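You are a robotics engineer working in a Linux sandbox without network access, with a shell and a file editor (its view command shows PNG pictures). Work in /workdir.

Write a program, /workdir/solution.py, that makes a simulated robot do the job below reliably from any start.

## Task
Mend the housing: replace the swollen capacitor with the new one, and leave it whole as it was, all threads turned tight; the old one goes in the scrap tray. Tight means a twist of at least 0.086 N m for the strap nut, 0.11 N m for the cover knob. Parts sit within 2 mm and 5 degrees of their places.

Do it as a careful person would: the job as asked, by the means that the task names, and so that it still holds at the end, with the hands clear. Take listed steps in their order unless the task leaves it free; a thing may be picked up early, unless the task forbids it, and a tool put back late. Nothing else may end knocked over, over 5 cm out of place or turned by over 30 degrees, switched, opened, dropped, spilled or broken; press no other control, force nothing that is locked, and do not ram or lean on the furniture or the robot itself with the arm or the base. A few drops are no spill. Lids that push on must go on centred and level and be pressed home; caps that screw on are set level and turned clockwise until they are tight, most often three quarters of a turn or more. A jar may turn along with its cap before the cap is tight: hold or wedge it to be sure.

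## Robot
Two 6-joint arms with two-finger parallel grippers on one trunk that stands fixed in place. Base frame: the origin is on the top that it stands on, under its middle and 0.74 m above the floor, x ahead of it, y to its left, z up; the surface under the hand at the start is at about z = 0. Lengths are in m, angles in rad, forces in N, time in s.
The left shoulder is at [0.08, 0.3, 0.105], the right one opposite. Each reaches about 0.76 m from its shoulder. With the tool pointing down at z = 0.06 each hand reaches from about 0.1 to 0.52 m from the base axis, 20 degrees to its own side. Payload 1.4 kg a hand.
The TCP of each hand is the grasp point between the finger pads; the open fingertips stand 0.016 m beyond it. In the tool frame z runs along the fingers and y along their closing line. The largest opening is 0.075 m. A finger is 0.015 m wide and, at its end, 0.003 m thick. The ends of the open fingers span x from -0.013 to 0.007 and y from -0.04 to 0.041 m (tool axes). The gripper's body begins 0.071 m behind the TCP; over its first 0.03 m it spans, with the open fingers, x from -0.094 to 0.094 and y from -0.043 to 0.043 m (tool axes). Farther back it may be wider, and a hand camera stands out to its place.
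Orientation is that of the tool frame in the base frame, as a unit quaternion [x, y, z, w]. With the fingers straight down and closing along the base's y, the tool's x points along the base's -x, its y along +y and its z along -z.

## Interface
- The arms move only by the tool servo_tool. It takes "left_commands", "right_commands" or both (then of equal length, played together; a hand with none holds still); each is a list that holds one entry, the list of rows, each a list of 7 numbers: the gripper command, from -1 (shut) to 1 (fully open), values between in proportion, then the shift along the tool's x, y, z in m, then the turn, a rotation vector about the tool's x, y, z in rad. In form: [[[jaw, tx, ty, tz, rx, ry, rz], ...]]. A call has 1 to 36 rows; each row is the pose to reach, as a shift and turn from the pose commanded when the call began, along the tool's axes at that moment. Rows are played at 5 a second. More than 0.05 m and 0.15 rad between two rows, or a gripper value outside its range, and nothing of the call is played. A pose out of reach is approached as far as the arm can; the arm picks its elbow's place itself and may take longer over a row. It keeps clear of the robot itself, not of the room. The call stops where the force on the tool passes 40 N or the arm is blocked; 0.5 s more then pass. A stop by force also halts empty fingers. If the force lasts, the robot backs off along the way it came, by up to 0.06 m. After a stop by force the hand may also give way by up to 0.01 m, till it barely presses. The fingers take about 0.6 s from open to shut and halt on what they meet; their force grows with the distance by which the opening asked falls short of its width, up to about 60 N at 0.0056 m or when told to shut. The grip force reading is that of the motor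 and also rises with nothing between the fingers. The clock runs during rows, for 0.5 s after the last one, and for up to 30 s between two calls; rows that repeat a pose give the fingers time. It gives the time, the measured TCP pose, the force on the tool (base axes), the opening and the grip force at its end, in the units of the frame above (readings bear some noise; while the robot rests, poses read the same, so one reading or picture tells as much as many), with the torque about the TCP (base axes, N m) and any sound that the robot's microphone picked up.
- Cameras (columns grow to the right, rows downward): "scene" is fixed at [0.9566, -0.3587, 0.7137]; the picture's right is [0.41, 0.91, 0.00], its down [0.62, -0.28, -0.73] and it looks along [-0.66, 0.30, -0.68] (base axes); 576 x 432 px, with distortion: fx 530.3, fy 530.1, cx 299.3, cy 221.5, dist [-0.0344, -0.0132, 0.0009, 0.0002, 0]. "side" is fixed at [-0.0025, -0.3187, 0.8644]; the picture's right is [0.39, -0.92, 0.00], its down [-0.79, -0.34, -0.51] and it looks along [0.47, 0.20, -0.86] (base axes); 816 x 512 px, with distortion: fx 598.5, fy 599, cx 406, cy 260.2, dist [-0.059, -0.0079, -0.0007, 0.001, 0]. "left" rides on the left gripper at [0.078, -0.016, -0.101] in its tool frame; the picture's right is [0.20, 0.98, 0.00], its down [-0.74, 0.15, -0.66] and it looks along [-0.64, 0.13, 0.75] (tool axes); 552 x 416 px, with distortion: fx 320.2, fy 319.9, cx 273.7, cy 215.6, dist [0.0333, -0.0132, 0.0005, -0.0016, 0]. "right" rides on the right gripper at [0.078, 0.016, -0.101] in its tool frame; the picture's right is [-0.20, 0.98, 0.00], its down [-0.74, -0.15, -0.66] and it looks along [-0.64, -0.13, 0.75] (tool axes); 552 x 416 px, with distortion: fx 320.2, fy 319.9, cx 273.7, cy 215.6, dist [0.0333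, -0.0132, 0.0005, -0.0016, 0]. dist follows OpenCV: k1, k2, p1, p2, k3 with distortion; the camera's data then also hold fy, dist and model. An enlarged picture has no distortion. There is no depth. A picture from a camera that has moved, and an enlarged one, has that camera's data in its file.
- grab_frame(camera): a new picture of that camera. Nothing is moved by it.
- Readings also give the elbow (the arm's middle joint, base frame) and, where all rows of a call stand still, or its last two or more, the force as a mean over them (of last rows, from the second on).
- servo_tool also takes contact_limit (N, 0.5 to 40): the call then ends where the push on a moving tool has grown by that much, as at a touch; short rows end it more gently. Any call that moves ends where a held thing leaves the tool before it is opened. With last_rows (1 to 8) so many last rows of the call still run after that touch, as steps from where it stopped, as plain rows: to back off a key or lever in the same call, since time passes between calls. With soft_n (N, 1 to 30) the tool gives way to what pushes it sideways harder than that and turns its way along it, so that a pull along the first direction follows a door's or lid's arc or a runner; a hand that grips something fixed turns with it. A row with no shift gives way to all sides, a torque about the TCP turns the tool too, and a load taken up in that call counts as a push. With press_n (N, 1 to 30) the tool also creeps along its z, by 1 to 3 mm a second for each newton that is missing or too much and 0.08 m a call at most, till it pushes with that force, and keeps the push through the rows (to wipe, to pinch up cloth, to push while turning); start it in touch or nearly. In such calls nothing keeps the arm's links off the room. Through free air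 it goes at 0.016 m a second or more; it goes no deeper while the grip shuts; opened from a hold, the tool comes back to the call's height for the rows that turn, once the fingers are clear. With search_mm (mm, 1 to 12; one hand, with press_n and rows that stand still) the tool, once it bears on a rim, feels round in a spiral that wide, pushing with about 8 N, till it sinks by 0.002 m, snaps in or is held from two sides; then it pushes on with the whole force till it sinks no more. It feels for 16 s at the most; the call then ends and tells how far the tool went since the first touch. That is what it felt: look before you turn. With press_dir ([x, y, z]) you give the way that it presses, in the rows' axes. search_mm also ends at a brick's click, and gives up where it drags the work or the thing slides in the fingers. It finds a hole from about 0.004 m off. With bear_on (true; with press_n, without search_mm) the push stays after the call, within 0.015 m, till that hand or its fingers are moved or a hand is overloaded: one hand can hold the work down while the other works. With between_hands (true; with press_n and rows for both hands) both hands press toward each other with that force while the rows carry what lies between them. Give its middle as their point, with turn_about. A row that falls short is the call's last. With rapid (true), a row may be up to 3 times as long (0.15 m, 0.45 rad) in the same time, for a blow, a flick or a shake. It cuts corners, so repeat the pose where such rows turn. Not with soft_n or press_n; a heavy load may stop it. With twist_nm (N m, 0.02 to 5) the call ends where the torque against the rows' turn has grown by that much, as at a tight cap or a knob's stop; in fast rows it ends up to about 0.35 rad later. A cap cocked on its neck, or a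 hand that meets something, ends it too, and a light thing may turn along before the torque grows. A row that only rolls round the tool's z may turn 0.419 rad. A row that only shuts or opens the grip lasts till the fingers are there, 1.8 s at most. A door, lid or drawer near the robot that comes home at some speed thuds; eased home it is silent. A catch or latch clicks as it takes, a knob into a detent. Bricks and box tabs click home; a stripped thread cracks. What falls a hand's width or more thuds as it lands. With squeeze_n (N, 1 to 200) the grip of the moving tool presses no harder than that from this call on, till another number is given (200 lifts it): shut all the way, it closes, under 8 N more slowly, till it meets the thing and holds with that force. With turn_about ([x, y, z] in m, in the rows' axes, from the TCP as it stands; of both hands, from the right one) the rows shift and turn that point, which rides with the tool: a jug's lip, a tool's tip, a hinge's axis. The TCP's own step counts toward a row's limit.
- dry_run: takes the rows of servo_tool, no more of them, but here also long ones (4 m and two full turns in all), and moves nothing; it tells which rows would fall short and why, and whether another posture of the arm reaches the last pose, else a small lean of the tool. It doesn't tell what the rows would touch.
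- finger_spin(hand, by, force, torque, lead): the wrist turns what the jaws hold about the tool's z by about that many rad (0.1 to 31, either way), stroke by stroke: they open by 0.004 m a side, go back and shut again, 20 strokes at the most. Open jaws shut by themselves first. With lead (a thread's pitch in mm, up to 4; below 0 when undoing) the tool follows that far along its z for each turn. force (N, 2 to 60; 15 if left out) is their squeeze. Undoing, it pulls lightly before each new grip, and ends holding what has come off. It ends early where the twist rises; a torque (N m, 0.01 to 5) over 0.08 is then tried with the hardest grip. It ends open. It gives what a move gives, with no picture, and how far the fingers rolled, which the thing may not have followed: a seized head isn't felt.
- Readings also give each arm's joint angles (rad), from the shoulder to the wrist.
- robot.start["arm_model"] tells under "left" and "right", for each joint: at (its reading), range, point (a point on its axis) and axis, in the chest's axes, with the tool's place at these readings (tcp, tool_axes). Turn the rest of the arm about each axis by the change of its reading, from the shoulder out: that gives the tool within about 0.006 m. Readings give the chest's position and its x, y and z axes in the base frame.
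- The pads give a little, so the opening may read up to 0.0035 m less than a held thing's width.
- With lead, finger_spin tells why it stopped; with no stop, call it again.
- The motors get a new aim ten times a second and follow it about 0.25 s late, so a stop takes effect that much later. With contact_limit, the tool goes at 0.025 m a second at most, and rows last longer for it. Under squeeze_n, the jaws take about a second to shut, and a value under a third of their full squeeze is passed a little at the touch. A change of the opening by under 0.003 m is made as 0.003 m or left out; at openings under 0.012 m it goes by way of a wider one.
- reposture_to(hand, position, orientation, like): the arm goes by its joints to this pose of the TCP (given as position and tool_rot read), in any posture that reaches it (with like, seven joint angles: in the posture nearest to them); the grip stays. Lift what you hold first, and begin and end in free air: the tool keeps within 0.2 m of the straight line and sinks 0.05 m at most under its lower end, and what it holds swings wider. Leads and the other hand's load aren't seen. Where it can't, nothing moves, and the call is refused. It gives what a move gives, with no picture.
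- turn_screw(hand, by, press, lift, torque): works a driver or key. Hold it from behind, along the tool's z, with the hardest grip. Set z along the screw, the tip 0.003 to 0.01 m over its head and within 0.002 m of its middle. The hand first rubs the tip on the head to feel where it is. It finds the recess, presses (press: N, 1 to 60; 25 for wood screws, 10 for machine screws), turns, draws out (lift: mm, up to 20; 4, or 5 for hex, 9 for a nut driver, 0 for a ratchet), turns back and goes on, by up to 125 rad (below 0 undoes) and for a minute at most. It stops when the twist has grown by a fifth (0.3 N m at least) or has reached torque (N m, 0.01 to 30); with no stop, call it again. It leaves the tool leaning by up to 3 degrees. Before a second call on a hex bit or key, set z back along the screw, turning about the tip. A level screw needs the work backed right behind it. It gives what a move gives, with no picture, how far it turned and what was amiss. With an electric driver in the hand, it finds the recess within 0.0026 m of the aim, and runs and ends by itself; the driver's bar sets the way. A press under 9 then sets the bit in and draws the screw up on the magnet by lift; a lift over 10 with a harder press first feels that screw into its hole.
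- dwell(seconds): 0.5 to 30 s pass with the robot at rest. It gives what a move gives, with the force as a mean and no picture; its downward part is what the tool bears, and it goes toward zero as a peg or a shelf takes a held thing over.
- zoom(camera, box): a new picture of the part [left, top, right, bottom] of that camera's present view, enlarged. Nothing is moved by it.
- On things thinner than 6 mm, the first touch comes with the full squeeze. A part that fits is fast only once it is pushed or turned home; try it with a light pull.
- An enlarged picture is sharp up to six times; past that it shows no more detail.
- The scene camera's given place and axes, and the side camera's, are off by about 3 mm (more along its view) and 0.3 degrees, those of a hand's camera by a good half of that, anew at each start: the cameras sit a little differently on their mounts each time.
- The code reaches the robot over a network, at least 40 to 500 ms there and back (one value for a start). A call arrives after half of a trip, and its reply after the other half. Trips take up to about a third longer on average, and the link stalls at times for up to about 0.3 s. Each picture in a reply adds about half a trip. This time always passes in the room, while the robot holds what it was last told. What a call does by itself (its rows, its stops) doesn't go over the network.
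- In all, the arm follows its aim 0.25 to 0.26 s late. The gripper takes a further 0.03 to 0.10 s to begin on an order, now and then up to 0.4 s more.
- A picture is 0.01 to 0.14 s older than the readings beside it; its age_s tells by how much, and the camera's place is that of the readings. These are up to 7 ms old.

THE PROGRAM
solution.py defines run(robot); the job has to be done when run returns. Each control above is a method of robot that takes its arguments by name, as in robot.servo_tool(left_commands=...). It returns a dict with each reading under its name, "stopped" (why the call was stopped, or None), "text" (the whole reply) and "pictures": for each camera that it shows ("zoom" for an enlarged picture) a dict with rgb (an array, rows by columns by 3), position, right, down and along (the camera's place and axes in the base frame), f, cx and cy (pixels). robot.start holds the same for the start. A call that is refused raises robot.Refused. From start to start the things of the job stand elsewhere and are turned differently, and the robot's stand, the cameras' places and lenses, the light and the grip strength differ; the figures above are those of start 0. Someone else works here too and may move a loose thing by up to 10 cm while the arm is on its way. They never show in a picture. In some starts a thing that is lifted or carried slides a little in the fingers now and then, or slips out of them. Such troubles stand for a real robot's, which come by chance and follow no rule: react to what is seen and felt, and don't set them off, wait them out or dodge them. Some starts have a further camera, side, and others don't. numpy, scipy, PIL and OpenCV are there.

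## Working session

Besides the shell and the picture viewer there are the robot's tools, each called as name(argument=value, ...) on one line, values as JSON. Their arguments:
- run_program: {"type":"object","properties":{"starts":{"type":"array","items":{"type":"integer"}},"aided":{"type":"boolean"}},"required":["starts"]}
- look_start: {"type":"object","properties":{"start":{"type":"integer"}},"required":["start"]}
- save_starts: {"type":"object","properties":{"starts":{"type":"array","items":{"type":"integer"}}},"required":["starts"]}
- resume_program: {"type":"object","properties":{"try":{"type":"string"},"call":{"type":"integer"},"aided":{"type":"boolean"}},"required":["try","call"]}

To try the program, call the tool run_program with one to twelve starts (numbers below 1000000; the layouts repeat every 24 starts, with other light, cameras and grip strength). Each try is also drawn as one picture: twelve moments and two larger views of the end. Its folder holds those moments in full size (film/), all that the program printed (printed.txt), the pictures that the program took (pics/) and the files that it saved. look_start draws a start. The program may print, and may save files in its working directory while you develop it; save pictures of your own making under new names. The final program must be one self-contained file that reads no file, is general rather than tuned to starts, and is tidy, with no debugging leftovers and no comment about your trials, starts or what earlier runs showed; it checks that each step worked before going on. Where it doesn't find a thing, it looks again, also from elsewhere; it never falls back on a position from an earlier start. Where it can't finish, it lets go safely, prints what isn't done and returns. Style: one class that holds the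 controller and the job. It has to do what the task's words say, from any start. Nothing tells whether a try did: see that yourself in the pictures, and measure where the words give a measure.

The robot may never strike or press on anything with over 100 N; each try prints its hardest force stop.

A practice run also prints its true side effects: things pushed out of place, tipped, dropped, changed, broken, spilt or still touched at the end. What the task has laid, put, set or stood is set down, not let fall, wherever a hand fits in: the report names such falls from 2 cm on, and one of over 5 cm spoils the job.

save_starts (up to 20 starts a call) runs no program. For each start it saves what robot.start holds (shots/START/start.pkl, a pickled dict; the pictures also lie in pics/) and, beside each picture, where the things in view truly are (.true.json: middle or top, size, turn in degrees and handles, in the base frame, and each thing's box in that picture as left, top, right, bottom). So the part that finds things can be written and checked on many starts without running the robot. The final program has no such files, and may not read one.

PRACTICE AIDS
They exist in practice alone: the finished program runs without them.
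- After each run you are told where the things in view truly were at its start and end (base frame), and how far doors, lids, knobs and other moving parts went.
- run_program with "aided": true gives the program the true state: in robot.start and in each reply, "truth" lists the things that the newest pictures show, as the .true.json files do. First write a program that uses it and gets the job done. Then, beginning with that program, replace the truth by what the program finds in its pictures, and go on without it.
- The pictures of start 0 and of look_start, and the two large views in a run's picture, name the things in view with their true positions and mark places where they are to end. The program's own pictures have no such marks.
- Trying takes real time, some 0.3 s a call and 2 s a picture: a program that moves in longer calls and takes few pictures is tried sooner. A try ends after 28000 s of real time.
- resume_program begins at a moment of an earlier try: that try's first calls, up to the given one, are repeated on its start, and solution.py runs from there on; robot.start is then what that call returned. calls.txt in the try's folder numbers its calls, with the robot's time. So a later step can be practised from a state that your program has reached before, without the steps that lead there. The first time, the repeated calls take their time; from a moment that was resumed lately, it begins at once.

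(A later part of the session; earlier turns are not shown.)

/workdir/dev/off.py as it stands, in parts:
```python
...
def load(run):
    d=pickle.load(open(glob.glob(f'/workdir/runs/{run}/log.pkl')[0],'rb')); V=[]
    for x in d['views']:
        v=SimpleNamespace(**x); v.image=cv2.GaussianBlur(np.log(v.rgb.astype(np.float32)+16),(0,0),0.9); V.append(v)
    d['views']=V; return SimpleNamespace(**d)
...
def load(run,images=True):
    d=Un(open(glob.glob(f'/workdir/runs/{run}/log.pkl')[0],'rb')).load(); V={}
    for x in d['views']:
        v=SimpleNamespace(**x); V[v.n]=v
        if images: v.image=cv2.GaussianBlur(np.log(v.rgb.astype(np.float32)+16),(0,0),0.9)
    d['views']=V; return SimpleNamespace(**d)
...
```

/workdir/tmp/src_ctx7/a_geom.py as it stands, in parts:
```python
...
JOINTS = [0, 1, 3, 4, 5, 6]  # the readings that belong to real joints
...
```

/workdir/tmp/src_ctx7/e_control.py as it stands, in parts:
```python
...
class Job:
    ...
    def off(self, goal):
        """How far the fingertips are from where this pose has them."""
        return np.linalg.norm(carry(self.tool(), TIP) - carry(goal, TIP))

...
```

```bash
cd /workdir && cat src/d_parts.py; cat dev/fake.py; cat tmp/f.sh tmp/r.sh tmp/tr.sh
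```

```text
# ------------------------------------------------------------------ the things of the job

# Each thing's frame lies under its middle as it stands upright. The housing's x runs along the strap.
STUDS = np.array([[-31.25, -31.25, 0], [31.25, -31.25, 0]]) * MM
SOCKET = STUDS.mean(0)
SWITCH = brick(-26.3, 28.2, 23.4, 19.4, 15, 32.2, 35.3 * DEG)
TERMINAL = brick(27.3, 28.3, 30.4, 14, 15, 27.4, -35.3 * DEG)
PLATE, STRAP_GRIP = brick(0, 0, 76, 14, 0, 2.4), brick(0, 0, 23.8, 11.7, 2.4, 13.5)
PLUG, CAN = brick(0, 0, 24, 10, 0, 7), brick(0, 0, 38, 20, 7, 37)
PLANK, RAILS = brick(0, 0, 120, 120, 0, 11), [brick(0, y, 38, 5, 11, 20) for y in (8, -8)]
SHEET = pose((0, -0.0965, 0.002), rot(EX * 60 * DEG))


def foot_outline(eye):
    return np.vstack([ring(EZ * 0.3 * MM, 70 * MM, eye, 150, 1, "near"),
                      ring(EZ * 10.6 * MM, 66.05 * MM, eye, 150, 1, "brow", 4.37 * MM)])


def dome_outline(eye):
    outline = np.vstack([ring(EZ * 53.13 * MM, 55.19 * MM, eye, 150, 1, "brow", 7 * MM),
                         ring(EZ * 10.9 * MM, 64.9 * MM, eye, 150, 1, "near"),
                         ring(EZ * 60 * MM, 14 * MM, eye, 40, 1, "near")])
    return unhidden(outline, eye, [(0, 0, 0.0605, 0, 0.0555), (0, 0, 0.016, 0.066, 0.092)])


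def cover_outline(eye):
    boss = np.vstack([barrel(14.05 * MM, 0.06, 71.75 * MM, eye, 48), ring(EZ * 71.75 * MM, 4.85 * MM, eye, 24, 1)])
    return np.vstack([dome_outline(eye), boss[boss[:, 2] > 0.0602]])


def closed_outline(eye):
    foot = unhidden(foot_outline(eye), eye, [(0, 0, 0.0605, 0, 0.0715), (0, 0, 0.0632, 0, 0.024)])
    return np.vstack([foot, placed(pose(0.016 * EZ), dome_outline(eye - 0.016 * EZ))])


def rim_outline(eye):
    return np.vstack([unhidden(foot_outline(eye), eye, [(0, 0, 0.0665, 0.02, 0.025)]),
                      ring(EZ * 23.4 * MM, 66 * MM, eye, 150, 1, "brow", MM),
                      ring(EZ * 23.35 * MM, 63 * MM, eye, 120, -1, "near"),
                      ring(EZ * 14.9 * MM, 62 * MM, eye, 120, -1, "far")])


def open_outline(inside):
    """The open housing with these parts in it."""
    post = [(0, 0, 0.0048, 0.015, 0.0975)]
    pillars = [(x, y, 0.0054, 0.015, 0.055) for x, y, _ in STUDS]
    nuts = [(x, y, 0.0098, 0.057, 0.075) for k, (x, y, _) in enumerate(STUDS) if f"nut {k + 1}" in inside]
    loose = [brick(0, -31.25, 43, 25, 16, 56)] if any("capacitor" in name for name in inside) else []
    if "strap" in inside:
        loose += [brick(0, -31.25, 77, 15, 54.5, 58.5), brick(0, -31.25, 25.5, 13.5, 57, 70)]

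    def shape(eye):
        blocks = np.vstack([block(*SWITCH, eye, 1, MM), block(*TERMINAL, eye, 0, 0.7 * MM, True),
                            ring(SWITCH[0][:3, 3] + 12.6 * MM * EZ, 3.8 * MM, eye, 16, -1, "far"),
                            oblong(SOCKET + 23.8 * MM * EZ, 0.038, 0.022, MM), oblong(SOCKET + 23.8 * MM * EZ, 0.025, 0.011, MM)])
        stem = np.vstack([flanks(CENTRE, 3.9 * MM, 0.025, 0.082, eye, 0, 2 * MM), flanks(CENTRE, 4.1 * MM, 0.087, 0.094, eye, 0, MM),
                          ring(EZ * 0.097, 3.1 * MM, eye, 16)])
        legs = np.vstack([part for stud in STUDS for part in (flanks(stud, 4.8 * MM, 0.025, 0.054, eye, 0, 2 * MM),
                          flanks(stud, 2.5 * MM, 0.059, 0.065, eye, 0, MM), ring(stud + 67.9 * MM * EZ, 1.5 * MM, eye, 12))])
        parts = [unhidden(rim_outline(eye), eye, post + pillars + nuts, loose + [grown(SWITCH, MM), grown(TERMINAL, MM)]),
                 unhidden(blocks[blocks[:, 2] > 0.017], eye, post + pillars + nuts, loose),
                 unhidden(stem, eye, pillars + nuts, loose), unhidden(legs, eye, post + nuts, loose)]
        if "strap" in inside:
            parts.append(unhidden(block(pose(SOCKET + 55.3 * MM * EZ) @ STRAP_GRIP[0], STRAP_GRIP[1], eye, 0, MM), eye, post + nuts))
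        return np.vstack(parts)
    return shape


def knob_outline(eye):
    bore = ring(CENTRE, 4.2 * MM, eye, 28 if eye[2] < -0.02 else 0)
    return np.vstack([barrel(12.2 * MM, 0, 17.7 * MM, eye, 48, 3.9 * MM), bore])


def nut_outline(eye):
    return np.vstack([barrel(8.55 * MM, 0, 11.85 * MM, eye, 40), ring(EZ * (11.85 * MM if eye[2] > 6 * MM else 0), 2.9 * MM, eye, 16)])


def strap_outline(eye):
    """The plate mirrors what is round it, so of its sides only those show well that are turned away from the eye."""
    sides = oblong(2.4 * MM * EZ, 0.076, 0.0135, 4 * MM, 2 * MM)
    plate = [sides[((eye - sides[:, :3]) * sides[:, 6:9]).sum(1) < 0]] + [ring((x, 0, 2.4 * MM), 2.95 * MM, eye, 24) for x in STUDS[:, 0]]
    return np.vstack([unhidden(np.vstack(plate), eye, boxes=[grown(STRAP_GRIP, 0.4 * MM)]), block(*STRAP_GRIP, eye, 0, 1.2 * MM, spacing=MM)])


def capacitor_outline(eye):
    plug = block(*PLUG, eye, 0, MM, spacing=MM)
    return np.vstack([unhidden(block(*CAN, eye, 0, 1.3 * MM), eye, boxes=[brick(0, 0, 25, 11, -0.5, 6.5)]),
                      unhidden(plug[plug[:, 2] < 6 * MM], eye, boxes=[grown(CAN, 0.4 * MM)])])


def tray_outline(eye):
    return np.vstack([block(*brick(0, 0, 130, 110, 0, 30), eye, 1, MM, spacing=3 * MM), oblong(0.03 * EZ, 0.124, 0.104, 8 * MM, 8 * MM)])


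def board_outline(eye):
    return np.vstack([block(*PLANK, eye, 1, 0.7 * MM, spacing=3 * MM)] + [block(*rail, eye, 0, 0.5 * MM) for rail in RAILS])


def leaflet_marks():
    """Points on the leaflet's face, weighted by how dark its drawings make them."""
    x, y = np.meshgrid(np.linspace(-195, 195, 16), np.linspace(12, 285, 11))
    drawings = [(-152, 75, 37, 1), (50, 70, 44, 1), (151, 67, 45, 1), (-51, 38, 42, 0.5), (-152, 186, 40, 0.7),
                (-51, 186, 38, 0.5), (50, 186, 38, 0.4), (151, 186, 38, 0.35)]
    dark = sum(depth * np.clip((radius - np.hypot(x - a, y - b)) / 14 + 0.5, 0, 1) for a, b, radius, depth in drawings)
    weights = (dark - cv2.GaussianBlur(dark, (0, 0), 1.6, borderType=cv2.BORDER_REFLECT)).ravel()
    return carry(SHEET, np.c_[x.ravel(), y.ravel(), 0 * weights] * MM), weights / weights.clip(0).sum()


def kind(outline, solids, colour=None, radii=(0, 0), period=0.0, **handling):
    """What a thing looks like: radii bound its patch of colour, period is the turn after which it looks the same (0: any)."""
    points = np.vstack([skin(solid, max(4 * MM, solid[1].max() / 7)) for solid in solids])
    return SimpleNamespace(outline=outline, solids=solids, colour=colour, radii=np.array(radii) * MM, period=period, skin=points,
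                           middle=(points.min(0) + points.max(0)) / 2, size=np.ptp(points, axis=0), **handling)


def part(outline, solids, colour, radii, period, hold, width, opening, squeeze, leans, entry, rest=0.0, pitch=0.0, twist=0.0):
    """A part of the housing, in mm: the height and width at which it is held, the height over its seat at which it
    first meets the housing, and that at which its thread begins."""
    return kind(outline, solids, colour, radii, period, hold=hold * MM, width=width * MM, opening=opening * MM, squeeze=squeeze,
                leans=leans, entry=entry * MM, rest=rest * MM, pitch=pitch * MM, twist=twist)


HOUSING = kind(closed_outline, [drum(0, 0, 70, 0, 15), drum(0, 0, 4.2, 15, 97), SWITCH, TERMINAL, brick(0, -31.25, 38, 22, 15, 24)]
               + [drum(x, y, *rest) for x, y, _ in STUDS / MM for rest in ((4.8, 15, 55.3), (2.5, 55.3, 68))]
               + [brick(*level(turn)[:2] * 65, 5, 34, 15, 24, turn) for turn in np.arange(12) * np.pi / 6], "brown", (42, 95))
TRAY = kind(tray_outline, [brick(0, 0, 130, 110, 0, 4)] + [brick(x, 0, 3.5, 110, 0, 30) for x in (63.5, -63.5)]
            + [brick(0, y, 130, 3.5, 0, 30) for y in (53.5, -53.5)], "red", (36, 100), np.pi)
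BOARD = kind(board_outline, [PLANK, *RAILS], "board", (36, 100), np.pi)
LEAFLET = kind(None, [(SHEET @ pose((0, 0.152, -0.005)), np.array([0.44, 0.325, 0.03])), brick(0, 45, 300, 120, 0, 150)])
COVER = part(cover_outline, [drum(0, 0, 62, 0, 60), drum(0, 0, 65, 8, 12), drum(0, 0, 14, 60, 72)], "brown", (36, 90), 0,
             68.4, 28, 50, 30, (0.3, 0.38, 0.46, 0.54), 81)
KNOB = part(knob_outline, [drum(0, 0, 12.5, 0, 18)], "brass", (7, 21), 0, 8.5, 24, 34, 20, (0.22, 0.3, 0.12, 0.4), 9, 7.5, 1.25, 0.18)
NUT = part(nut_outline, [drum(0, 0, 8.7, 0, 12)], "brass", (5, 15), 0, 9.4, 17, 24, 20, (0.22, 0.3, 0.12, 0.4), 10.3, 5.1, 0.8, 0.13)
STRAP = part(strap_outline, [PLATE, STRAP_GRIP], "red", (5, 19), np.pi, 8.7, 23.5, 32, 25, (0.1, 0.2, 0.3, 0.0, 0.4), 12.6)
CAPACITOR = part(capacitor_outline, [PLUG, CAN], "blue", (9, 30), np.pi, 31, 37.5, 42.5, 40, (0.1, 0.2, 0.3, 0.0, 0.4), 5.8)
SWOLLEN = SimpleNamespace(**{**vars(CAPACITOR), "colour": "soot"})

# The parts in the order in which they come off, with their seats in the housing.
PARTS = {"knob": (KNOB, 88 * MM * EZ), "cover": (COVER, 16 * MM * EZ), "nut 1": (NUT, STUDS[0] + 57.6 * MM * EZ),
         "nut 2": (NUT, STUDS[1] + 57.6 * MM * EZ), "strap": (STRAP, SOCKET + 55.3 * MM * EZ),
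         "old capacitor": (SWOLLEN, SOCKET + 18 * MM * EZ), "new capacitor": (CAPACITOR, SOCKET + 18 * MM * EZ)}


def postures(kind):
    """The ways in which a part may lie, as rotations."""
    yaws = np.arange(0, 2 * np.pi, 15 * DEG)
    if not kind.period:
        return [np.eye(3)] + [rot(EZ * yaw) @ rot(EX * np.pi / 2) for yaw in yaws] + [rot(EX * np.pi)] * (kind is KNOB)
    tilts = [rot(EX * tilt * DEG) for tilt in (70, 90, 110)] + [rot(EY * np.pi / 2)] * (kind is not STRAP)
    return [rot(EZ * yaw) @ tilt for tilt in tilts for yaw in yaws] + [rot(EZ * yaw) @ rot(EX * tilt) for tilt in (0, np.pi) for yaw in yaws[:12]]


def find_posture(view, kind, middle):
    """The best fit of a part that lies in any way about this point."""
    places = [pose(middle - turn @ kind.middle, turn) for turn in postures(kind)]
    spread, reaches = np.r_[0.01, 0.01, 0.006, 0.15, 0.15, 0.15], np.array([3, 2, 1.5, 1, 0.7]) * MM
    erect, tumbled = ([place for place in places if (place[2, 2] > 0.99) == up] for up in (True, False))
    fits = [recognise(view, kind.outline, group, 0.3 * kind.size.max() + 0.004, spread, reaches) for group in (erect, tumbled)]
    return max(fits, key=lambda fit: (fit.count > 25) * (fit.support + 0.04 * (fit.place[2, 2] > 0.98)))


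def aligned(kind, place, like):
    """The same place of a symmetric thing, turned about its own axis so as to be most like another."""
    turn = heading(place[:3, :3].T @ like[:3, 0])
    return place @ upright(CENTRE, turn - wrap(turn, kind.period) if kind.period else turn)


def squared(kind, local):
    """A part's place in the tool frame once the pads have pushed it into line between them."""
    closing = local[1, :3]
    if kind.period or abs(closing[2]) > 0.7:
        index = np.abs(closing).argmax() if kind.period else 2
        axis = np.eye(3)[index] * np.sign(closing[index])
    else:
        axis = closing if kind is COVER else unit(closing * (1, 1, 0))
    turn = rot(np.cross(local[:3, :3] @ axis, EY)) @ local[:3, :3]
    centre = kind.middle if abs(closing[2]) > 0.7 else kind.hold * EZ
    return pose(carry(local, centre) * (1, 0, 1) - turn @ centre, turn)


def screened(shape, place, solids):
    """The shape of a thing at this place, less what these solids hide."""
    cylinders = [(*at[:2, 3], size[0], at[2, 3] - size[1] / 2, at[2, 3] + size[1] / 2) for at, size in solids if len(size) == 2]
    boxes = [grown(solid, MM) for solid in solids if len(solid[1]) == 3]
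    return lambda eye: placed(inverse(place), unhidden(placed(place, shape(eye)), carry(place, eye), cylinders, boxes))


def masked(view, solids):
    """A copy of the view that is blind to these solids."""
    view = SimpleNamespace(**{**vars(view), "blind": view.blind.copy()})
    for solid in solids:
        points = skin(solid, solid[1].max() / 2)
        points = points[carry(inverse(view.pose), points)[:, 2] > 0.02]
        if len(points):
            paint(view, view.blind, points)
    return view


def find_patches(views, kind, centre=(0.15, 0), reach=0.7, solids=()):
    """Places on the table or on these solids where a patch of the thing's colour and size shows, the likeliest first, with their scores."""
    points = grounded(lattice(centre, reach, kind.radii[0] / 2), solids)
    scores = sum(blob_scores(view, kind.colour, points + kind.middle[2] * EZ, *kind.radii) for view in views)
    return [(points[index], scores[index]) for index in peaks(points, scores, kind.radii[1], 0.15, 4)]


def find_flat(views, kind, *region):
    """The place of a large thing that stands flat on the table, or None."""
    best = 0.95, None
    for point, score in find_patches(views, kind, *region):
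        fits = []
        for view in views:
            centre = point
            for reach in (0.036, 0.014):
                places = [upright(centre, yaw) for yaw in np.arange(0, kind.period or 0.1, 10 * DEG)]
                fits.append(recognise(view, kind.outline, places, reach, np.r_[0.02, 0.02, 1e-4, 1e-3, 1e-3, 0.2], np.array([6, 4, 3, 2]) * MM))
                centre = fits[-1].place[:3, 3]
        fit = max(fits, key=lambda entry: entry.support * entry.count)
        best = max(best, (fit.support + 0.6 * score, flattened(fit.place)), key=lambda entry: entry[0])
    return best[1]


def find_leaflet(views, housing):
    """The place of the leaflet, whose face is turned toward the housing, or None."""
    marks, weights = leaflet_marks()
    points, yaws = lattice(housing, 0.54, 0.03), np.arange(0, 2 * np.pi, 9 * DEG)
    offsets = housing[:2] - points[:, :2]
    ahead, aside = offsets @ np.array([np.sin(yaws), -np.cos(yaws)]), offsets @ np.array([np.cos(yaws), np.sin(yaws)])
    scores = sum(pattern_scores(view, marks, weights, points, yaws) for view in views) * ((ahead > 0.17) & (np.abs(aside) < 0.3))
    best = 0.32, None
    for index in peaks(points, scores.max(1), 0.05, 0.1, 8):
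        point, yaw = points[index], yaws[scores[index].argmax()]
        for step in (0.008, 0.003):
            near, turns = lattice(point, 4 * step, step), yaw + np.arange(-4, 5) * 5 * step
            fine = sum(pattern_scores(view, marks, weights, near, turns) for view in views)
            point, yaw = near[fine.max(1).argmax()], turns[fine.max(0).argmax()]
        best = max(best, (fine.max(), upright(point, yaw)), key=lambda entry: entry[0])
    return best[1]
"""kinematic stand-in for planning tests"""
exec(open('/workdir/dev/off.py').read()); exec(''.join(open(f).read() for f in sorted(glob.glob('/workdir/src/[e-y]_*.py'))))
class Fake:
    class Refused(Exception): pass
    def __init__(s,k,side=True):
        s.start=pickle.load(open(f'/workdir/shots/{k}/start.pkl','rb')); s.rd={a:b for a,b in s.start.items()}; s.cmd={}; s.n=0; s.turns={}
        if not side: s.start['pictures'].pop('side')
    def grab_frame(s,camera): return s.start
    def dwell(s,seconds): return s.rd
    def servo_tool(s,left_commands=None,right_commands=None,**o):
        j=s.job; h='left' if left_commands else 'right'; rows=np.array((left_commands or right_commands)[0]); arm=j.arms[h]; s.n+=1
        q=np.array(s.rd[h+'_joint angles'])[JOINTS]; C=s.cmd.get(h,chain(arm,q)[0]); last=np.zeros(6); stop=None; gap=s.rd[h+'_finger_gap']
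        assert 1<=len(rows)<=36
        for r in rows:
            d=r[1:]-last; last=r[1:]; k=3 if o.get('rapid') else 1
            assert np.linalg.norm(d[:3])<=.05*k and np.linalg.norm(rotvec(rot(r[4:])@rot(r[4:]-d[3:]).T))<=.15*k,('row',d)
            want=(r[0]+1)*.0375; T=j.true_chain(q)[0]; near=None
            if j.held: near=j.held
            elif want<gap:
                c=[t for t in j.things.values() if hasattr(t.kind,'hold') and not(t.holder=='housing' and j.closed() and t.name not in('knob','cover'))]
                near=min(c,key=lambda t:np.linalg.norm(carry(j.place(t),[0,0,t.kind.hold if j.place(t)[2,2]>.99 else t.kind.middle[2]])-carry(T,[0,0,.012])),default=None)
            else: near=getattr(s,'near',None)
            w=0
            if near:
                P=carry(inverse(T)@j.place(near),np.vstack([skin(x,.003) for x in near.kind.solids[-1:]])); P=P[(np.abs(P[:,0])<.009)&(np.abs(P[:,2]-.008)<.007)&(np.abs(P[:,1])<.04)]
                w=np.ptp(P[:,1])-.001 if len(P) else 0
                if j.place(near)[2,2]>.99 and np.linalg.norm(carry(j.place(near),near.kind.hold*EZ)-carry(T,[0,0,.012]))<.012: w=near.kind.width-.001
                if j.held: w=j.held.width
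            s.near=near if want<w else None
            gap=max(want,min(w,gap))
            G=C@pose(r[1:4],rot(r[4:])); qc=solve_joints(arm,G,q,-.02)
            if qc is None: print('   SHORT'); continue
            q1=q+np.sign(qc-q)*(np.abs(qc-q)-SLACK).clip(0); T1=j.true_chain(q1)[0]; dz=0; t=s.near
            if t is not None:
                L=j.held.local if j.held else None
                if t.kind.pitch and (t.holder=='housing' or j.held and np.linalg.norm((T1@L)[:2,3]-j.home(t)[:2,3])<.004):
                    u=s.turns.get(t.name,0.); z=(T1@L)[2,3]-j.home(t)[2,3] if j.held else carry(T1,[0,0,.012])[2]-t.kind.hold-j.home(t)[2,3]
                    if u<6 or z<t.kind.rest+.0005: u+=wrap(facing(T1)-facing(T))/2/np.pi
                    if u<-.01:
                        assert 'twist_nm' in o,'overtight'; stop='twist'; s.turns[t.name]=-.009; break
                    s.turns[t.name]=u=min(u,6); dz=u*t.kind.pitch-z
                    if u>=6: dz=max(dz,0)
                elif j.held:
                    P=T1@L; floor=.004 if j.in_tray(t) else 0
                    dz=max(0,floor-carry(P,t.kind.skin)[:,2].min())
                    if hasattr(t,'seat') and np.linalg.norm(P[:2,3]-j.home(t)[:2,3])<.004: dz=max(dz,j.home(t)[2,3]-P[2,3])
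            if dz:
                q2=solve_joints(arm,shifted(chain(arm,q1)[0],dz*EZ),q1,-.02); q1=q1 if q2 is None else q2
            q=q1; s.rd['t']+=.2
        s.cmd[h]=G if not stop else chain(arm,q)[0]; a=np.zeros(7); a[JOINTS]=q
        s.rd=dict(s.rd,t=s.rd['t']+.9,stopped=stop,text='',**{h+'_joint angles':a,h+'_position':chain(arm,q)[0][:3,3],h+'_finger_gap':gap})
        return s.rd
def true_place(t,kind):
    R=rot(EZ*t['yaw']*DEG)@rot(EX*t['tilt']*DEG); return pose(np.array(t['centre'])-R@kind.middle,R)
class FakeJob(Job):
    def __init__(s,k,side=True):
        r=Fake(k,side); r.job=s; super().__init__(r); s.T=truths(k); s.log=[]; s.t0=time.time(); s.looks=0
    def look(s,*a): s.looks+=1; s.robot.rd['t']+=.6; return s.arm.lens
    def find_camera(s): return True
    def map_table(s,views):
        if views[0] is not s.arm.lens: super().map_table(views)
    def take_stock(s):
        V=s.room_views(); s.survey(V); T=s.T
        if 'new capacitor' not in s.things: s.things['new capacitor']=SimpleNamespace(name='new capacitor',kind=CAPACITOR,holder='table',local=pose(np.array(T.get('new capacitor',T['spares board'])['centre'])*(1,1,0)),sure=False)
        for n,tn,kind in(('tray','scrap tray',TRAY),('board','spares board',BOARD)):
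            if tn in T: s.things[n]=SimpleNamespace(name=n,kind=kind,holder='table',local=flattened(true_place(T[tn],kind)),sure=True)
        s.map_table(V)
    def sight_housing(s,reach=0,view=None):
        s.looks+=1; s.robot.rd['t']+=.6
        if not s.closed() and not s.yaw_known:
            p=s.housing(); s.move_housing(upright(p[:3,3],s.T['brown switch housing']['yaw']*DEG)); s.things['cover'].seat=inverse(s.housing())@p@s.things['cover'].seat; s.yaw_known=True
        return True
    def sight(s,t,reach=0):
        s.looks+=1
        if t.local[2,2]>.99: t.local=upright(t.local[:3,3],heading(t.local[:3,0]))
        return True
    def sight_held(s,*a,**k): return True
    def sight_seated(s,t,*a,**k): return 0,0
    def spot(s,t,point):
        if t.name=='new capacitor' and not getattr(t,'seen',0): t.local=true_place(s.T[t.name],t.kind); t.seen=1
        return True
    def release(s,holder,place,opening):
        t=s.held; T=s.tool()
        if holder=='table': s.log.append('%s>r%.0f%s'%(t.name[:3],s.reach(place[:3,3])*1000,'' if place[2,2]>.99 else 'L%.0f'%(np.arccos(place[2,2])/DEG)))
        super().release(holder,place,opening)
    def pick(s,t,goal,w,o):
        if t.local[2,2]<.99: s.log.append('[r%.0f l%.0f ro%.0f s%.0f o%.0f]'%(s.reach(goal[:3,3])*1000,np.arccos(-goal[2,2])/DEG,wrap(facing(goal)-s.outward(goal[:3,3]))/DEG,np.arccos(-goal[:3,2]@t.local[:3,2])/DEG,o*1000))
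        super().pick(t,goal,w,o)
    def turning_range(s,t):
        r=super().turning_range(t); x='%s:%.2f/%.1f'%(t.name[-2:],r[0],r[2]-r[1])
        if x not in s.log: s.log.append(x)
        return r
    def attempt(s,step,*a):
        import traceback
        def f(*a):
            try: return step(*a)
            except Mishap as e: print('  at',step.__name__,*[x.name for x in a],'>'.join(f.name for f in traceback.extract_tb(e.__traceback__)[1:]),e); raise Unfinished('mishap')
        return super().attempt(f,*a)
if __name__=='__main__':
    import traceback
    for k in map(int,sys.argv[1:]):
        j=FakeJob(k)
        try:
            for _,st,*n in j.steps(): j.attempt(st,*[j.things[x] for x in n])
            res='OK'
        except Unfinished as e: res=f'UNFINISHED {e}'
        except Exception: res=' '.join(f.name for f in traceback.extract_tb(sys.exc_info()[2]))+' '+traceback.format_exc()[-200:]
        print(k,j.arm.side[0],res,'| sim %.0f calls %d cpu %.0f |'%(j.robot.rd['t'],j.robot.n,time.time()-j.t0),' '.join(j.log),flush=True)
        pickle.dump({k:v for k,v in vars(j).items() if k not in('robot','things','held')},open('/workdir/tmp/fake.pkl','wb')) if 0 else 0
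export OMP_NUM_THREADS=1; cd /workdir; a=(); b=(); i=0
for k in "$@"; do if ((i%2)); then b+=($k); else a+=($k); fi; ((i++)); done
(timeout 560 python3 dev/fake.py "${a[@]}" | uniq | cut -c1-700 > tmp/fa.txt & timeout 560 python3 dev/fake.py "${b[@]}" | uniq | cut -c1-700 > tmp/fb.txt; wait); cat tmp/fa.txt tmp/fb.txt
# r.sh run step [last]: build for a resume
cd /workdir; echo "RESUME=('$1',$2); LAST=${3:-None}" > tmp/cfg.py; ./mk.sh dev/mix.py tmp/cfg.py $4; grep -m1 "STEP $2 " runs/$1/trace.txt
# tr.sh run : condensed trace
grep -v -E '(stroke|back) .*[0-9] $' runs/$1/trace.txt | awk '!/sight_housing  |  sight  |press .*(reach_into|set_down)|reach_into$/' | sed -e 's/  */ /g' | cut -c1-${2:-130}
```

```bash
cd /workdir && cat dev/exp17.py; ls dev runs | tr '\n' ' '; for r in runs/03[4-7]*; do echo $r; grep -v "^$" $r/trace.txt | tail -32 | cut -c1-150 | head -40; done 2>/dev/null | head -120
```

```text
CASES=[('033_start72',16,['knob']),('033_start83',14,['nut 1','nut 2']),('033_start77',14,['nut 2','nut 1'])]
def run(robot):
    for r,step,names in CASES:
        d=Un(gzip.open('/workdir/runs/%s/%d.ck'%(r,step),'rb')).load()
        if abs(d['reading']['t']-robot.start['t'])<8: break
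    j=Dev(robot,(r,step))
    for name in names:
        t=j.things[name]; k=t.kind; lean,first,last=j.turning_range(t); grip=tip_at(k.hold*EZ,0,lean)
        def yaw():
            j.look(j.tool()[:3,3],0.03); m=j.middle(t); c=[x for n,x in j.robot.truth.items() if name.split()[0] in n and 'centre' in x]
            x=min(c,key=lambda x:np.linalg.norm(m-x['centre'])); return x['yaw']
        for rep in range(2):
            j.regrip(t,grip,last,True); y0=yaw(); j.set_jaw(squeeze_n=40); a=j.hand_yaw(); out=[]
            for i in range(9 if rep==0 else 1):
                w=0.09 if rep==0 else 0.6
                j.stroke(t,grip,a-w*i,a-w*(i+1),0,bound=True,step=0.1)
                T=[j.value('wrist_torque')@j.tool()[:3,2]]
                for _ in range(1 if rep==0 else 4): j.reading=j.robot.dwell(seconds=0.5); T.append(j.value('wrist_torque')@j.tool()[:3,2])
                out.append('h%.0f n%.0f T%s L%.0f'%((a-j.hand_yaw())/DEG,wrap(y0-yaw(),360),np.round(np.array(T)*100).astype(int).tolist(),j.arm.lead[5]*1e3))
            j.set_jaw(k.opening)
            print(name,' | '.join(out),'after',wrap(y0-yaw(),360))
        j.rise(HOVER)
dev: base.py edge.py exp1.py exp10.py exp11.py exp12.py exp13.py exp14.py exp15.py exp16.py exp17.py exp18.py exp2.py exp3.py exp4.py exp5.py exp6.py exp6b.py exp7.py exp8.py exp9.py fake.py mix.py off.py vis.py  runs: 003_start16 004_start16 005_start16 005_start4 005_start40 006_start16 007_start1 007_start7 008_start16 008_start4 008_start40 008_start64 009_start18 009_start4 010_start16 011_start16 012_start16 013_start17 013_start4 014_start16 015_start16 016_start16 017_start16 018_start16 019_start16 020_start16 021_start16 022_start16 023_start16 024_start16 025_start16 026_start1 026_start5 029_start0 030_start0 031_start12 031_start19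 031_start6 031_start8 032_start1 032_start11 032_start17 032_start19 032_start20 032_start3 032_start6 032_start7 033_start72 033_start73 033_start77 033_start80 033_start83 033_start91 034_start83 035_start72 036_start80 037_start80 runs/034_start83
563 1116   range lean 0.22 span 3.14
563 1116   reach_into
566 1120   sight_housing  housing d[-0.   0.1  0. ] r[ 0.   0.  -0.1] sup 0.88 n414 v90 err[ 1. -3. -1.] mis 13
570 1125   press 0 -> -0.7 off [ 0.4 -0.2] F [-0.2 -1.   1.7] reach_into
575 1130   stroke -0.08 pull 0 raised 0.2 d[ 0.  -0.4  0.7] gap 17.0 Tz 0.13 
578 1133   stroke -0.08 pull 0 raised 0.2 d[ 0.5 -0.2  0.7] gap 16.8 Tz 0.15 
581 1135   stroke -0.08 pull 0 raised 0.2 d[ 0.7 -0.2  0.6] gap 16.6 Tz 0.05 
584 1138   stroke -0.09 pull 0 raised 0.2 d[ 0.4 -0.2  0.6] gap 16.3 Tz 0.02 
587 1141   stroke -0.09 pull 0 raised 0.2 d[0.2 0.1 0.5] gap 15.8 Tz -0.02 
590 1144   stroke -0.07 pull 0 raised 0.2 d[0.1 0.  0.5] gap 15.8 Tz 0.17 
593 1146   stroke -0.06 pull 0 raised 0.2 d[0.1 0.1 0.4] gap 15.8 Tz 0.25 
596 1149   stroke -0.05 pull 0 raised 0.2 d[-0.   0.   0.4] gap 15.8 Tz 0.24 
599 1151   stroke -0.05 pull 0 raised 0.2 d[ 0.2 -0.1  0.3] gap 16.0 Tz 0.36 
605 1157   back 0.77 pull 0 raised 0.2 d[-0.5 -3.1  1.8] gap 24.0 Tz -0.04 
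606 1157   sight_housing  housing d[ 0.2 -0.2  0. ] r[ 0.   0.  -0.1] sup 0.85 n326 v102 err[ 1. -4. -1.] mis 10
610 1164   stroke -0.60 pull 0 raised 0.2 d[ 0.3  0.4 -0.6] gap 16.3 Tz 0.00 
618 1172   range lean 0.12 span 3.15
618 1172   reach_into
621 1176   sight_housing  housing d[-0.1 -0.   0. ] r[ 0.  0. -0.] sup 0.85 n330 v106 err[ 1. -4. -1.] mis 3
625 1181   press 0 -> -0.7 off [-0.6  0.8] F [-0.2  1.2  0.7] reach_into
630 1186   stroke -0.08 pull 0 raised 0.7 d[ 0.5 -0.2  0.5] gap 15.8 Tz 0.05 
633 1189   stroke -0.06 pull 0 raised 0.7 d[ 0.7 -0.2  0.5] gap 15.8 Tz 0.17 
636 1192   stroke -0.06 pull 0 raised 0.7 d[ 0.7 -0.2  0.4] gap 16.0 Tz 0.36 
639 1194   stroke -0.04 pull 0 raised 0.7 d[ 0.7 -0.2  0.4] gap 16.2 Tz 0.21 
642 1197   stroke -0.04 pull 0 raised 0.7 d[ 0.8 -0.3  0.4] gap 16.5 Tz 0.28 
645 1199   stroke -0.04 pull 0 raised 0.7 d[ 0.6 -0.7  0.4] gap 16.6 Tz 0.18 
648 1202   stroke -0.04 pull 0 raised 0.7 d[ 1.3 -0.9  0.3] gap 16.8 Tz 0.16 
651 1205   stroke -0.05 pull 0 raised 0.7 d[ 1.2 -0.8  0.2] gap 17.0 Tz 0.15 
654 1207   stroke -0.06 pull 0 raised 0.7 d[ 0.9 -0.3  0.3] gap 16.6 Tz 0.10 
660 1214   back 0.78 pull 0 raised 0.7 d[-0.6  2.8 -0.4] gap 23.7 Tz -0.03 
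661 1214   sight_housing  housing d[ 0.1 -0.1  0. ] r[0.  0.  0.1] sup 0.88 n281 v118 err[ 1. -4. -1.] mis 7
665 1220   stroke -0.57 pull 0 raised 0.7 d[ 2.8 -1.8  1.1] gap 16.8 Tz 0.22 
runs/035_start72
588 1036   range lean 0.22 span 3.33
588 1036   reach_into
591 1039   sight_housing  housing d[0.2 0.1 0. ] r[ 0.   0.  -0.2] sup 0.92 n118 v88 err[ 4.  2. -1.] mis 17
595 1043   press 0 -> -0.4 off [ 0.2 -0.7] F [1.1 0.5 0.9] reach_into
600 1046   stroke -0.07 pull 0 raised 0.0 d[-0.6 -0.4 -0.4] gap 24.1 Tz 0.21 
603 1048   stroke -0.08 pull 0 raised 0.0 d[-1.1  0.1 -0.3] gap 24.0 Tz 0.13 
606 1050   stroke -0.07 pull 0 raised 0.0 d[-0.7 -0.8 -0.3] gap 23.8 Tz 0.17 
609 1052   stroke -0.05 pull 0 raised 0.0 d[-0.5 -1.  -0.7] gap 23.8 Tz 0.32 
612 1054   stroke -0.04 pull 0 raised 0.0 d[-0.8 -0.8 -0.4] gap 23.8 Tz 0.36 
615 1056   stroke -0.03 pull 0 raised 0.0 d[-1.1 -0.6 -0.7] gap 24.0 Tz 0.42 
618 1058   stroke -0.04 pull 0 raised 0.0 d[-1.  -0.5 -0.4] gap 24.3 Tz 0.34 
621 1060   stroke -0.05 pull 0 raised 0.0 d[-0.8  0.2 -0.3] gap 24.1 Tz 0.31 
624 1062   stroke -0.05 pull 0 raised 0.0 d[-1.   0.3 -0.4] gap 24.1 Tz 0.24 
630 1067   back 0.77 pull 0 raised 0.0 d[3.4 0.6 1.4] gap 34.0 Tz -0.06 
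631 1067   sight_housing  housing d[-0.1 -0.   0. ] r[0.  0.  0.3] sup 0.82 n107 v100 err[ 4.  2. -1.] mis 78
635 1071   stroke -0.56 pull 0 raised 0.0 d[-0.7  2.   0. ] gap 23.8 Tz 0.39 
runs/036_start80
runs/037_start80
```

```bash
cd /workdir && cat dev/off.py | head -60; cat > tmp/q.py <<'E'
exec(open('/workdir/dev/off.py').read())
import collections
for run in ['033_start73','033_start80','033_start72']:
    L=load(run,False); C=collections.Counter()
    for c in L.calls:
        for l in c['rd']['text'].split('\n'):
            if 'heard' in l: C[l[:100]]+=1
    print(run,C, sorted(set(k for c in L.calls for k in c['rd'])))
L=load('033_start80',False)
n=0
for c in L.calls:
    if "robot's body" in c['rd']['text'] and n<3:
        n+=1; print(c['n'],len(c['rows']),c['rd']['stopped'],[l for l in c['rd']['text'].split('\n') if 'body' in l])
E
python3 tmp/q.py
```

```text
"""offline helpers: exec(open('dev/off.py').read())"""
import sys,pickle,glob,json,time
exec(''.join(open(f).read() for f in sorted(glob.glob('/workdir/src/[a-d]_*.py'))))
np.set_printoptions(precision=2, suppress=True, linewidth=170)
def toolof(rd,h): return pose(rd[h+'_position'],Rotation.from_quat(rd[h+'_tool_rot']).as_matrix())
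def blindfingers(v,M,gap,grow=0.002):
    for s in finger_solids(gap):
        P=carry(M,s); L=carry(inverse(v.pose),P)
        paint(v,v.blind,P,grow*v.focal[0]/0.13)
def draw(v,shape=None,place=None,s=2,col=(0,255,0),im=None,blind=True):
    if im is None:
        im=v.rgb.copy()
        if blind: im[v.blind>0]=(im[v.blind>0]*0.7+[40,0,40]).astype(np.uint8)
        im=cv2.resize(im,None,fx=s,fy=s,interpolation=cv2.INTER_CUBIC)
    if shape is not None:
        for u in trace(v,shape,place)[1]: cv2.circle(im,tuple(np.round(((u+.5)*s-.5)*16).astype(int)),14,col,-1,cv2.LINE_AA,4)
    return im
def mont(ims,n,f='/workdir/tmp/a.png',scale=1):
    h=max(i.shape[0] for i in ims); w=max(i.shape[1] for i in ims)
    M=np.zeros((h*((len(ims)+n-1)//n),w*n,3),np.uint8)
    for k,i in enumerate(ims): M[k//n*h:k//n*h+i.shape[0],k%n*w:k%n*w+i.shape[1]]=i
    if scale!=1: M=cv2.resize(M,None,fx=scale,fy=scale,interpolation=cv2.INTER_AREA)
    cv2.imwrite(f,M[...,::-1])
def tune(items,shape,PD,keys,spread,its=4,reach=.0008,sd=1.0):
    """items: list of [view,place]; refines PD and the places"""
    P0=dict(PD)
    for it in range(its):
        n=len(keys); A=np.eye(n)/sd**2; b=np.array([P0[k]-PD[k] for k in keys])/sd**2; back=[]; allg=[]
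        for v,pl in items:
            rates,gaps,cl,gr=measure_edges(v,shape,pl,reach); X0=trace(v,shape,pl)[0]; D=[]
            H=np.zeros((n+6,n+6)); r=np.zeros(n+6)
            for k in keys:
                PD[k]+=1e-5; X1=trace(v,shape,pl)[0]; PD[k]-=1e-5
                if len(X1)!=len(X0) or len(gaps)==0: break
                D.append(((X1-X0)*rates[:,:3]).sum(1)/1e-5)
            else:
                no=np.hypot(.4*gr,.0001); Jm=np.c_[np.array(D).T,rates]; w=cl/(1+(gaps/no/2)**2)**2/no**2/4
                H=Jm.T@(Jm*w[:,None]); r=Jm.T@(gaps*w); allg.append(gaps[cl>.5])
            H[n:,n:]+=np.diag(1/np.square(spread)); Hi=np.linalg.inv(H[n:,n:]); K=H[:n,n:]@Hi
            A+=H[:n,:n]-K@H[n:,:n]; b+=r[:n]-K@r[n:]; back.append((Hi,H[n:,:n],r[n:]))
        d=np.linalg.solve(A,b)
        for k,x in zip(keys,d): PD[k]+=x
        for item,(Hi,B,r) in zip(items,back): item[1]=nudged(item[1],Hi@(r-B@d))
        print('median gap %.3f'%(np.median(np.abs(np.concatenate(allg)))*1000),{k:round(float(PD[k]),2) for k in keys})
    print('sd',dict(zip(keys,np.sqrt(np.diag(np.linalg.inv(A))).round(2).tolist())))
def load(run):
    d=pickle.load(open(glob.glob(f'/workdir/runs/{run}/log.pkl')[0],'rb')); V=[]
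    for x in d['views']:
        v=SimpleNamespace(**x); v.image=cv2.GaussianBlur(np.log(v.rgb.astype(np.float32)+16),(0,0),0.9); V.append(v)
    d['views']=V; return SimpleNamespace(**d)
def label(im,t):
    im=np.ascontiguousarray(im).copy(); cv2.putText(im,str(t),(4,18),0,0.6,(0,255,255),2); return im
def truths(k):
    T={}
    for f in glob.glob(f'/workdir/shots/{k}/pics/*.true.json'):
        for t in json.load(open(f))['things']: T[t['name']]=t
    return T
KINDS={k:globals()[k] for k in 'HOUSING TRAY BOARD LEAFLET COVER KNOB NUT STRAP CAPACITOR SWOLLEN'.split()}
class Un(pickle.Unpickler):
    def persistent_load(s,k): return KINDS[k]
033_start73 Counter({'heard: pop': 1, 'heard: snap': 1}) ['chest axes', 'chest position', 'heard', "left joints allow a turn about the tool's z of", 'left_elbow', 'left_finger_gap', 'left_grip_force', 'left_joint angles', 'left_mean force', 'left_position', 'left_tool_rot', 'left_wrist_force', 'left_wrist_torque', 'right_elbow', 'right_finger_gap', 'right_grip_force', 'right_joint angles', 'right_mean force', 'right_position', 'right_tool_rot', 'right_wrist_force', 'right_wrist_torque', 'stopped', 'stopped in row 14 (left hand)', 'stopped in row 4 (left hand)', 'stopped in row 6 (left hand)', 'stopped in row 8 (left hand)', 't', 'text']
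033_start80 Counter() ['chest axes', 'chest position', 'left hand out of reach, approached as far as the arm can', "left joints allow a turn about the tool's z of", 'left_elbow', 'left_finger_gap', 'left_grip_force', 'left_joint angles', 'left_mean force', 'left_position', 'left_tool_rot', 'left_wrist_force', 'left_wrist_torque', "right joints allow a turn about the tool's z of", 'right_elbow', 'right_finger_gap', 'right_grip_force', 'right_joint angles', 'right_mean force', 'right_position', 'right_tool_rot', 'right_wrist_force', 'right_wrist_torque', 'stopped', 't', 'text']
033_start72 Counter({'heard: pop': 1, 'heard: snap': 1}) ['chest axes', 'chest position', 'heard', 'left_elbow', 'left_finger_gap', 'left_grip_force', 'left_joint angles', 'left_mean force', 'left_position', 'left_tool_rot', 'left_wrist_force', 'left_wrist_torque', "right joints allow a turn about the tool's z of", 'right_elbow', 'right_finger_gap', 'right_grip_force', 'right_joint angles', 'right_mean force', 'right_position', 'right_tool_rot', 'right_wrist_force', 'right_wrist_torque', 'stopped', 'stopped in row 16 (right hand)', 'stopped in row 24 (right hand)', 'stopped in row 26 (right hand)', 'stopped in row 4 (right hand)', 't', 'text']
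21 18 None ["left hand out of reach, approached as far as the arm can: row 18 (row 18: the arm would meet the robot's body; short by 0.004 m and 0.0 rad)"]
71 18 None ["left hand out of reach, approached as far as the arm can: row 18 (row 18: the arm would meet the robot's body; short by 0.004 m and 0.0 rad)"]
95 18 None ["left hand out of reach, approached as far as the arm can: row 18 (row 18: the arm would meet the robot's body; short by 0.005 m and 0.0 rad)"]
```

```bash
cd /workdir && cat > tmp/q.py <<'E'
exec(open('/workdir/dev/off.py').read())
for run in sorted(glob.glob('/workdir/runs/03[1-3]*')):
    run=run.split('/')[-1]
    try: L=load(run,False)
    except Exception as e: print(run,'x'); continue
    out=[]
    for c in L.calls:
        if 'heard' in c['rd']: out.append((c['n'],c['rd']['heard']))
    print(run,out)
    seen=0
    for c in L.calls:
        for l in c['rd']['text'].split('\n'):
            if "out of reach" in l and seen<4: seen+=1; print('    ',c['n'],len(c['rows']),l[55:220], np.round(np.array(c['rd'][c['side']+'_joint angles'])[JOINTS],2))
E
python3 tmp/q.py; bash tmp/tr.sh 033_start80 150 | head -40
```

```text
031_start12 []
031_start19 []
031_start6 []
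031_start8 []
032_start1 []
032_start11 []
032_start17 x
032_start19 []
032_start20 x
032_start3 x
032_start6 x
032_start7 x
033_start72 [(265, 'pop'), (295, 'snap')]
033_start73 [(294, 'pop'), (425, 'snap')]
033_start77 [(315, 'pop'), (358, 'snap')]
033_start80 []
     21 18 n: row 18 (row 18: the arm would meet the robot's body; short by 0.004 m and 0.0 rad) [ 1.83 -0.57  2.58  0.81  0.62 -1.18]
     71 18 n: row 18 (row 18: the arm would meet the robot's body; short by 0.004 m and 0.0 rad) [ 1.83 -0.58  2.58  0.82  0.62 -1.19]
     95 18 n: row 18 (row 18: the arm would meet the robot's body; short by 0.005 m and 0.0 rad) [ 1.82 -0.58  2.58  0.82  0.61 -1.2 ]
     119 18 n: row 18 (row 18: the arm would meet the robot's body; short by 0.004 m and 0.0 rad) [ 1.82 -0.57  2.58  0.82  0.62 -1.2 ]
033_start83 [(321, 'pop'), (361, 'snap')]
     35 4 n: row 4 (row 4: the arm would meet the robot's body; short by 0.005 m and 0.0 rad) [ 1.11 -0.32  2.58  0.41  1.52 -0.02]
033_start91 [(294, 'pop'), (344, 'snap')]
0 0 == STEP 0 find the things real 0
2 0 == STEP 1 choose an arm real 14
3 11 == STEP 2 measure the housing real 18
6 14 find_camera sup 1.00 n84 v1
13 24 == STEP 3 stand the new capacitor ready real 30
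18 35 sight_flat board d[14.7 0. 0. ] r[ -0. -0. -178.3] sup 0.79 n266 v6 err[-5. -2. 0.]
19 35 make_out new capacitor d[-17.4 4. 25.2] r[76.3 72.1 64.5] sup 0.97 n136 v7 err[-6. -1. -0.] tilt 97/97
19 35 spot new capacitor d[-17.4 4. 25.2] r[76.3 72.1 64.5] err[-6. -1. -0.] tilt 97/97
21 42 call None rm can: row 18 (row 18: the arm would meet the robot's body; short by 0.004 m and 0.0 rad) F [-0.6 -0.3 2.3]
33 52 grasp new capacitor lean 56 r 197
34 54 MISS gap 0.0/37.5
36 56 !! Mishap the fingers missed the new capacitor @ prepare>stand_up>pick>grasp>grasp>missed>missed
42 64 sight_flat board d[-0.4 0.8 0. ] r[0. 0. 0.2] sup 0.79 n261 v10 err[-5. -1. 0.]
43 64 make_out new capacitor d[0.2 0.7 0.5] r[ 0.1 0.7 -0.6] sup 0.97 n136 v11 err[-5. -1. -1.] tilt 97/97
43 64 spot new capacitor d[0.2 0.7 0.5] r[ 0.1 0.7 -0.6] err[-5. -1. -1.] tilt 97/97
59 83 grasp new capacitor lean 56 r 195
60 85 MISS gap 0.0/37.5
62 87 !! Mishap the fingers missed the new capacitor @ prepare>stand_up>pick>grasp>grasp>missed>missed
68 95 sight_flat board d[1.2 0.2 0. ] r[0. 0. 0.1] sup 0.78 n262 v14 err[-4. -1. 0.]
69 95 make_out new capacitor d[0.9 0.5 0.8] r[ 0.1 0.6 -0.4] sup 0.97 n136 v15 err[-4. -1. -1.] tilt 97/97
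69 95 spot new capacitor d[0.9 0.5 0.8] r[ 0.1 0.6 -0.4] err[-4. -1. -1.] tilt 97/97
71 102 call None rm can: row 18 (row 18: the arm would meet the robot's body; short by 0.004 m and 0.0 rad) F [ 0.5 3. -0.6]
83 112 grasp new capacitor lean 56 r 195
84 114 MISS gap 0.0/37.5
86 116 !! Mishap the fingers missed the new capacitor @ prepare>stand_up>pick>grasp>grasp>missed>missed
92 124 sight_flat board d[-0.1 -0.1 0. ] r[ 0. 0. 179.8] sup 0.77 n263 v18 err[-4. -1. 0.]
93 124 make_out new capacitor d[1. 0.3 0.8] r[ 0. 0.3 -0.2] sup 0.97 n136 v19 err[-4. -1. -1.] tilt 97/97
93 124 spot new capacitor d[1. 0.3 0.8] r[ 0. 0.3 -0.2] err[-4. -1. -1.] tilt 97/97
95 132 call None rm can: row 18 (row 18: the arm would meet the robot's body; short by 0.005 m and 0.0 rad) F [-1.1 0.5 -0.2]
107 141 grasp new capacitor lean 56 r 197
108 143 MISS gap 0.0/37.5
110 146 !! Mishap the fingers missed the new capacitor @ prepare>stand_up>pick>grasp>grasp>missed>missed
116 153 sight_flat board d[0.3 0.2 0. ] r[0. 0. 0.2] sup 0.78 n262 v22 err[-4. -0. 0.]
117 153 make_out new capacitor d[1.2 0.1 1.1] r[ 0.2 0.5 -0.1] sup 0.98 n136 v23 err[-4. -1. -1.] tilt 97/97
117 153 spot new capacitor d[1.2 0.1 1.1] r[ 0.2 0.5 -0.1] err[-4. -1. -1.] tilt 97/97
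119 161 call None rm can: row 18 (row 18: the arm would meet the robot's body; short by 0.004 m and 0.0 rad) F [-0.4 0.1 1.1]
131 170 grasp new capacitor lean 56 r 196
132 172 MISS gap 0.0/37.5
134 175 !! Mishap the fingers missed the new capacitor @ prepare>stand_up>pick>grasp>grasp>missed>missed
140 183 sight_flat board d[ 0.5 -0. 0. ] r[0. 0. 0.] sup 0.77 n260 v26 err[-3. -0. 0.]
```

```bash
cd /workdir && cat tmp/c.py; python3 tmp/c.py 033_start80 20 36 170; cat dev/exp18.py; cat runs/037_start80/printed.txt | head -50
```

```text
exec(open('/workdir/dev/off.py').read()); np.set_printoptions(precision=1)
d=load(sys.argv[1],False)
for c in d.calls:
    if int(sys.argv[2])<=c['n']<=int(sys.argv[3]):
        r=c["rd"]; h=c["side"]; T=inverse(c['housing'])@c['tool'] if len(sys.argv)<5 else c['tool']
        print(c['n'],'t%.1f'%r['t'],'n%d'%len(c['rows']),'j%.2f'%c['rows'][-1][0],np.array(c['rows'][-1][1:4])*1e3,'tip',carry(T,[0,0,.012])*1e3,'F',np.array(r[h+'_wrist_force']),'Tz %.2f'%r[h+'_wrist_torque'][2],'g%.1f'%(r[h+'_finger_gap']*1e3),'L',c['lead']*1e3,''.join(k[0] for k in c['o']))
20 t37.4 n1 j0.43 [0. 0. 0.] tip [-114.9  161.    91.1] F [ 1.4  0.1 -0.3] Tz 0.00 g53.0 L [ 0.8  1.5 -5.7 -1.2  0.5  1.9] 
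21 t42.1 n18 j0.43 [35.7 18.5 35.8] tip [-96.4 167.7  66.3] F [-0.6 -0.3  2.3] Tz 0.03 g53.0 L [-3.5  6.5  9.  -5.5 -2.  -4. ] 
24 t44.1 n4 j0.43 [18.   0.3 19.9] tip [-96.3 168.   65.9] F [0.  0.1 0.8] Tz 0.02 g53.0 L [ 3.5  6.5  9.  -5.5  2.   4. ] 
27 t46.1 n6 j0.43 [27.7  2.1 34.7] tip [-96.3 168.   65.8] F [0.3 0.6 0.1] Tz 0.01 g53.0 L [ 3.5  6.5  9.  -5.5  2.   4. ] 
29 t47.9 n5 j0.43 [27.6  2.2 34.6] tip [-96.2 168.1  65.9] F [ 0.1 -0.7  0.8] Tz 0.02 g53.0 L [ 3.5  6.5  9.  -5.5  2.   4. ] 
31 t49.7 n5 j0.43 [27.6  2.3 34.8] tip [-96.2 168.1  65.9] F [-0.2 -0.7  0.9] Tz 0.00 g53.0 L [ 3.5  6.5  9.  -5.5  2.   4. ] 
33 t51.5 n5 j0.43 [27.6  2.3 34.8] tip [-96.2 168.3  65.8] F [-0.1 -0.4  1.1] Tz 0.02 g53.0 L [ 3.5  6.5  9.  -5.5  2.   4. ] 
34 t53.7 n1 j-1.00 [0. 0. 0.] tip [-96.4 167.5  65.3] F [ 1.1 -1.1  1.4] Tz -0.05 g0.0 L [ 1.2  6.5  5.4  4.4  1.1 -2.8] s
35 t54.9 n1 j0.19 [0. 0. 0.] tip [-96.4 167.9  65.7] F [ 0.5 -1.1  0.9] Tz 0.00 g44.5 L [ 0.8  6.5  4.3  3.2  1.6 -3.3] 
36 t56.1 n3 j0.19 [-26.2   2.3 -36.8] tip [-82.2 166.1 105.9] F [-2.1  2.6 -1.8] Tz 0.01 g44.5 L [ 3.5  0.8 -6.5  3.7  2.   4. ] 
def run(robot):
    j=Job(robot); j.arm=a=j.arms['left']; rng=np.random.default_rng(0); out=[]
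    j.arm=j.arms['right']; j.travel(j.steepest(j.arm.points[0]*(1,1,0)+0.25*level(-1.6)+0.32*EZ)); j.arm=a
    for az in(0,-0.6,-1.2,-1.8,-2.4):
        j.travel(j.steepest(a.points[0]*(1,1,0)+0.17*level(az)+0.24*EZ)); n=0
        for _ in range(4000):
            p=a.points[0]*(1,1,0)+rng.uniform(.08,.36)*level(az+rng.uniform(-.4,.4))+rng.uniform(.01,.1)*EZ
            g=tool_down(p,rng.uniform(-np.pi,np.pi),rng.uniform(0,1.05)); q=j.joints_for(g)
            if q is None: continue
            r=j.room(q,j.hand_points(.05),j.obstacles())
            if r[0]>0.08 or r[0]<0 or r[1]<0.002: continue
            path=list(np.linspace(j.joints(),q,31)[1:])
            o=inverse(chain(a,j.joints())[0]); rows=[]; turn=np.zeros(3)
            for x in path:
                T=o@chain(a,x)[0]; turn=unwound(rotvec(T),turn); rows.append([0.4,*T[:3,3].tolist(),*turn.tolist()])
            try: t=robot.dry_run(left_commands=[rows])['text']
            except robot.Refused as e: t='REF '+str(e)
            out.append((path,t)); n+=1
            if n==80: break
        pickle.dump(out,open('dry.pkl','wb'))
    print(len(out),sum('body' in t for p,t in out))
400 39
```

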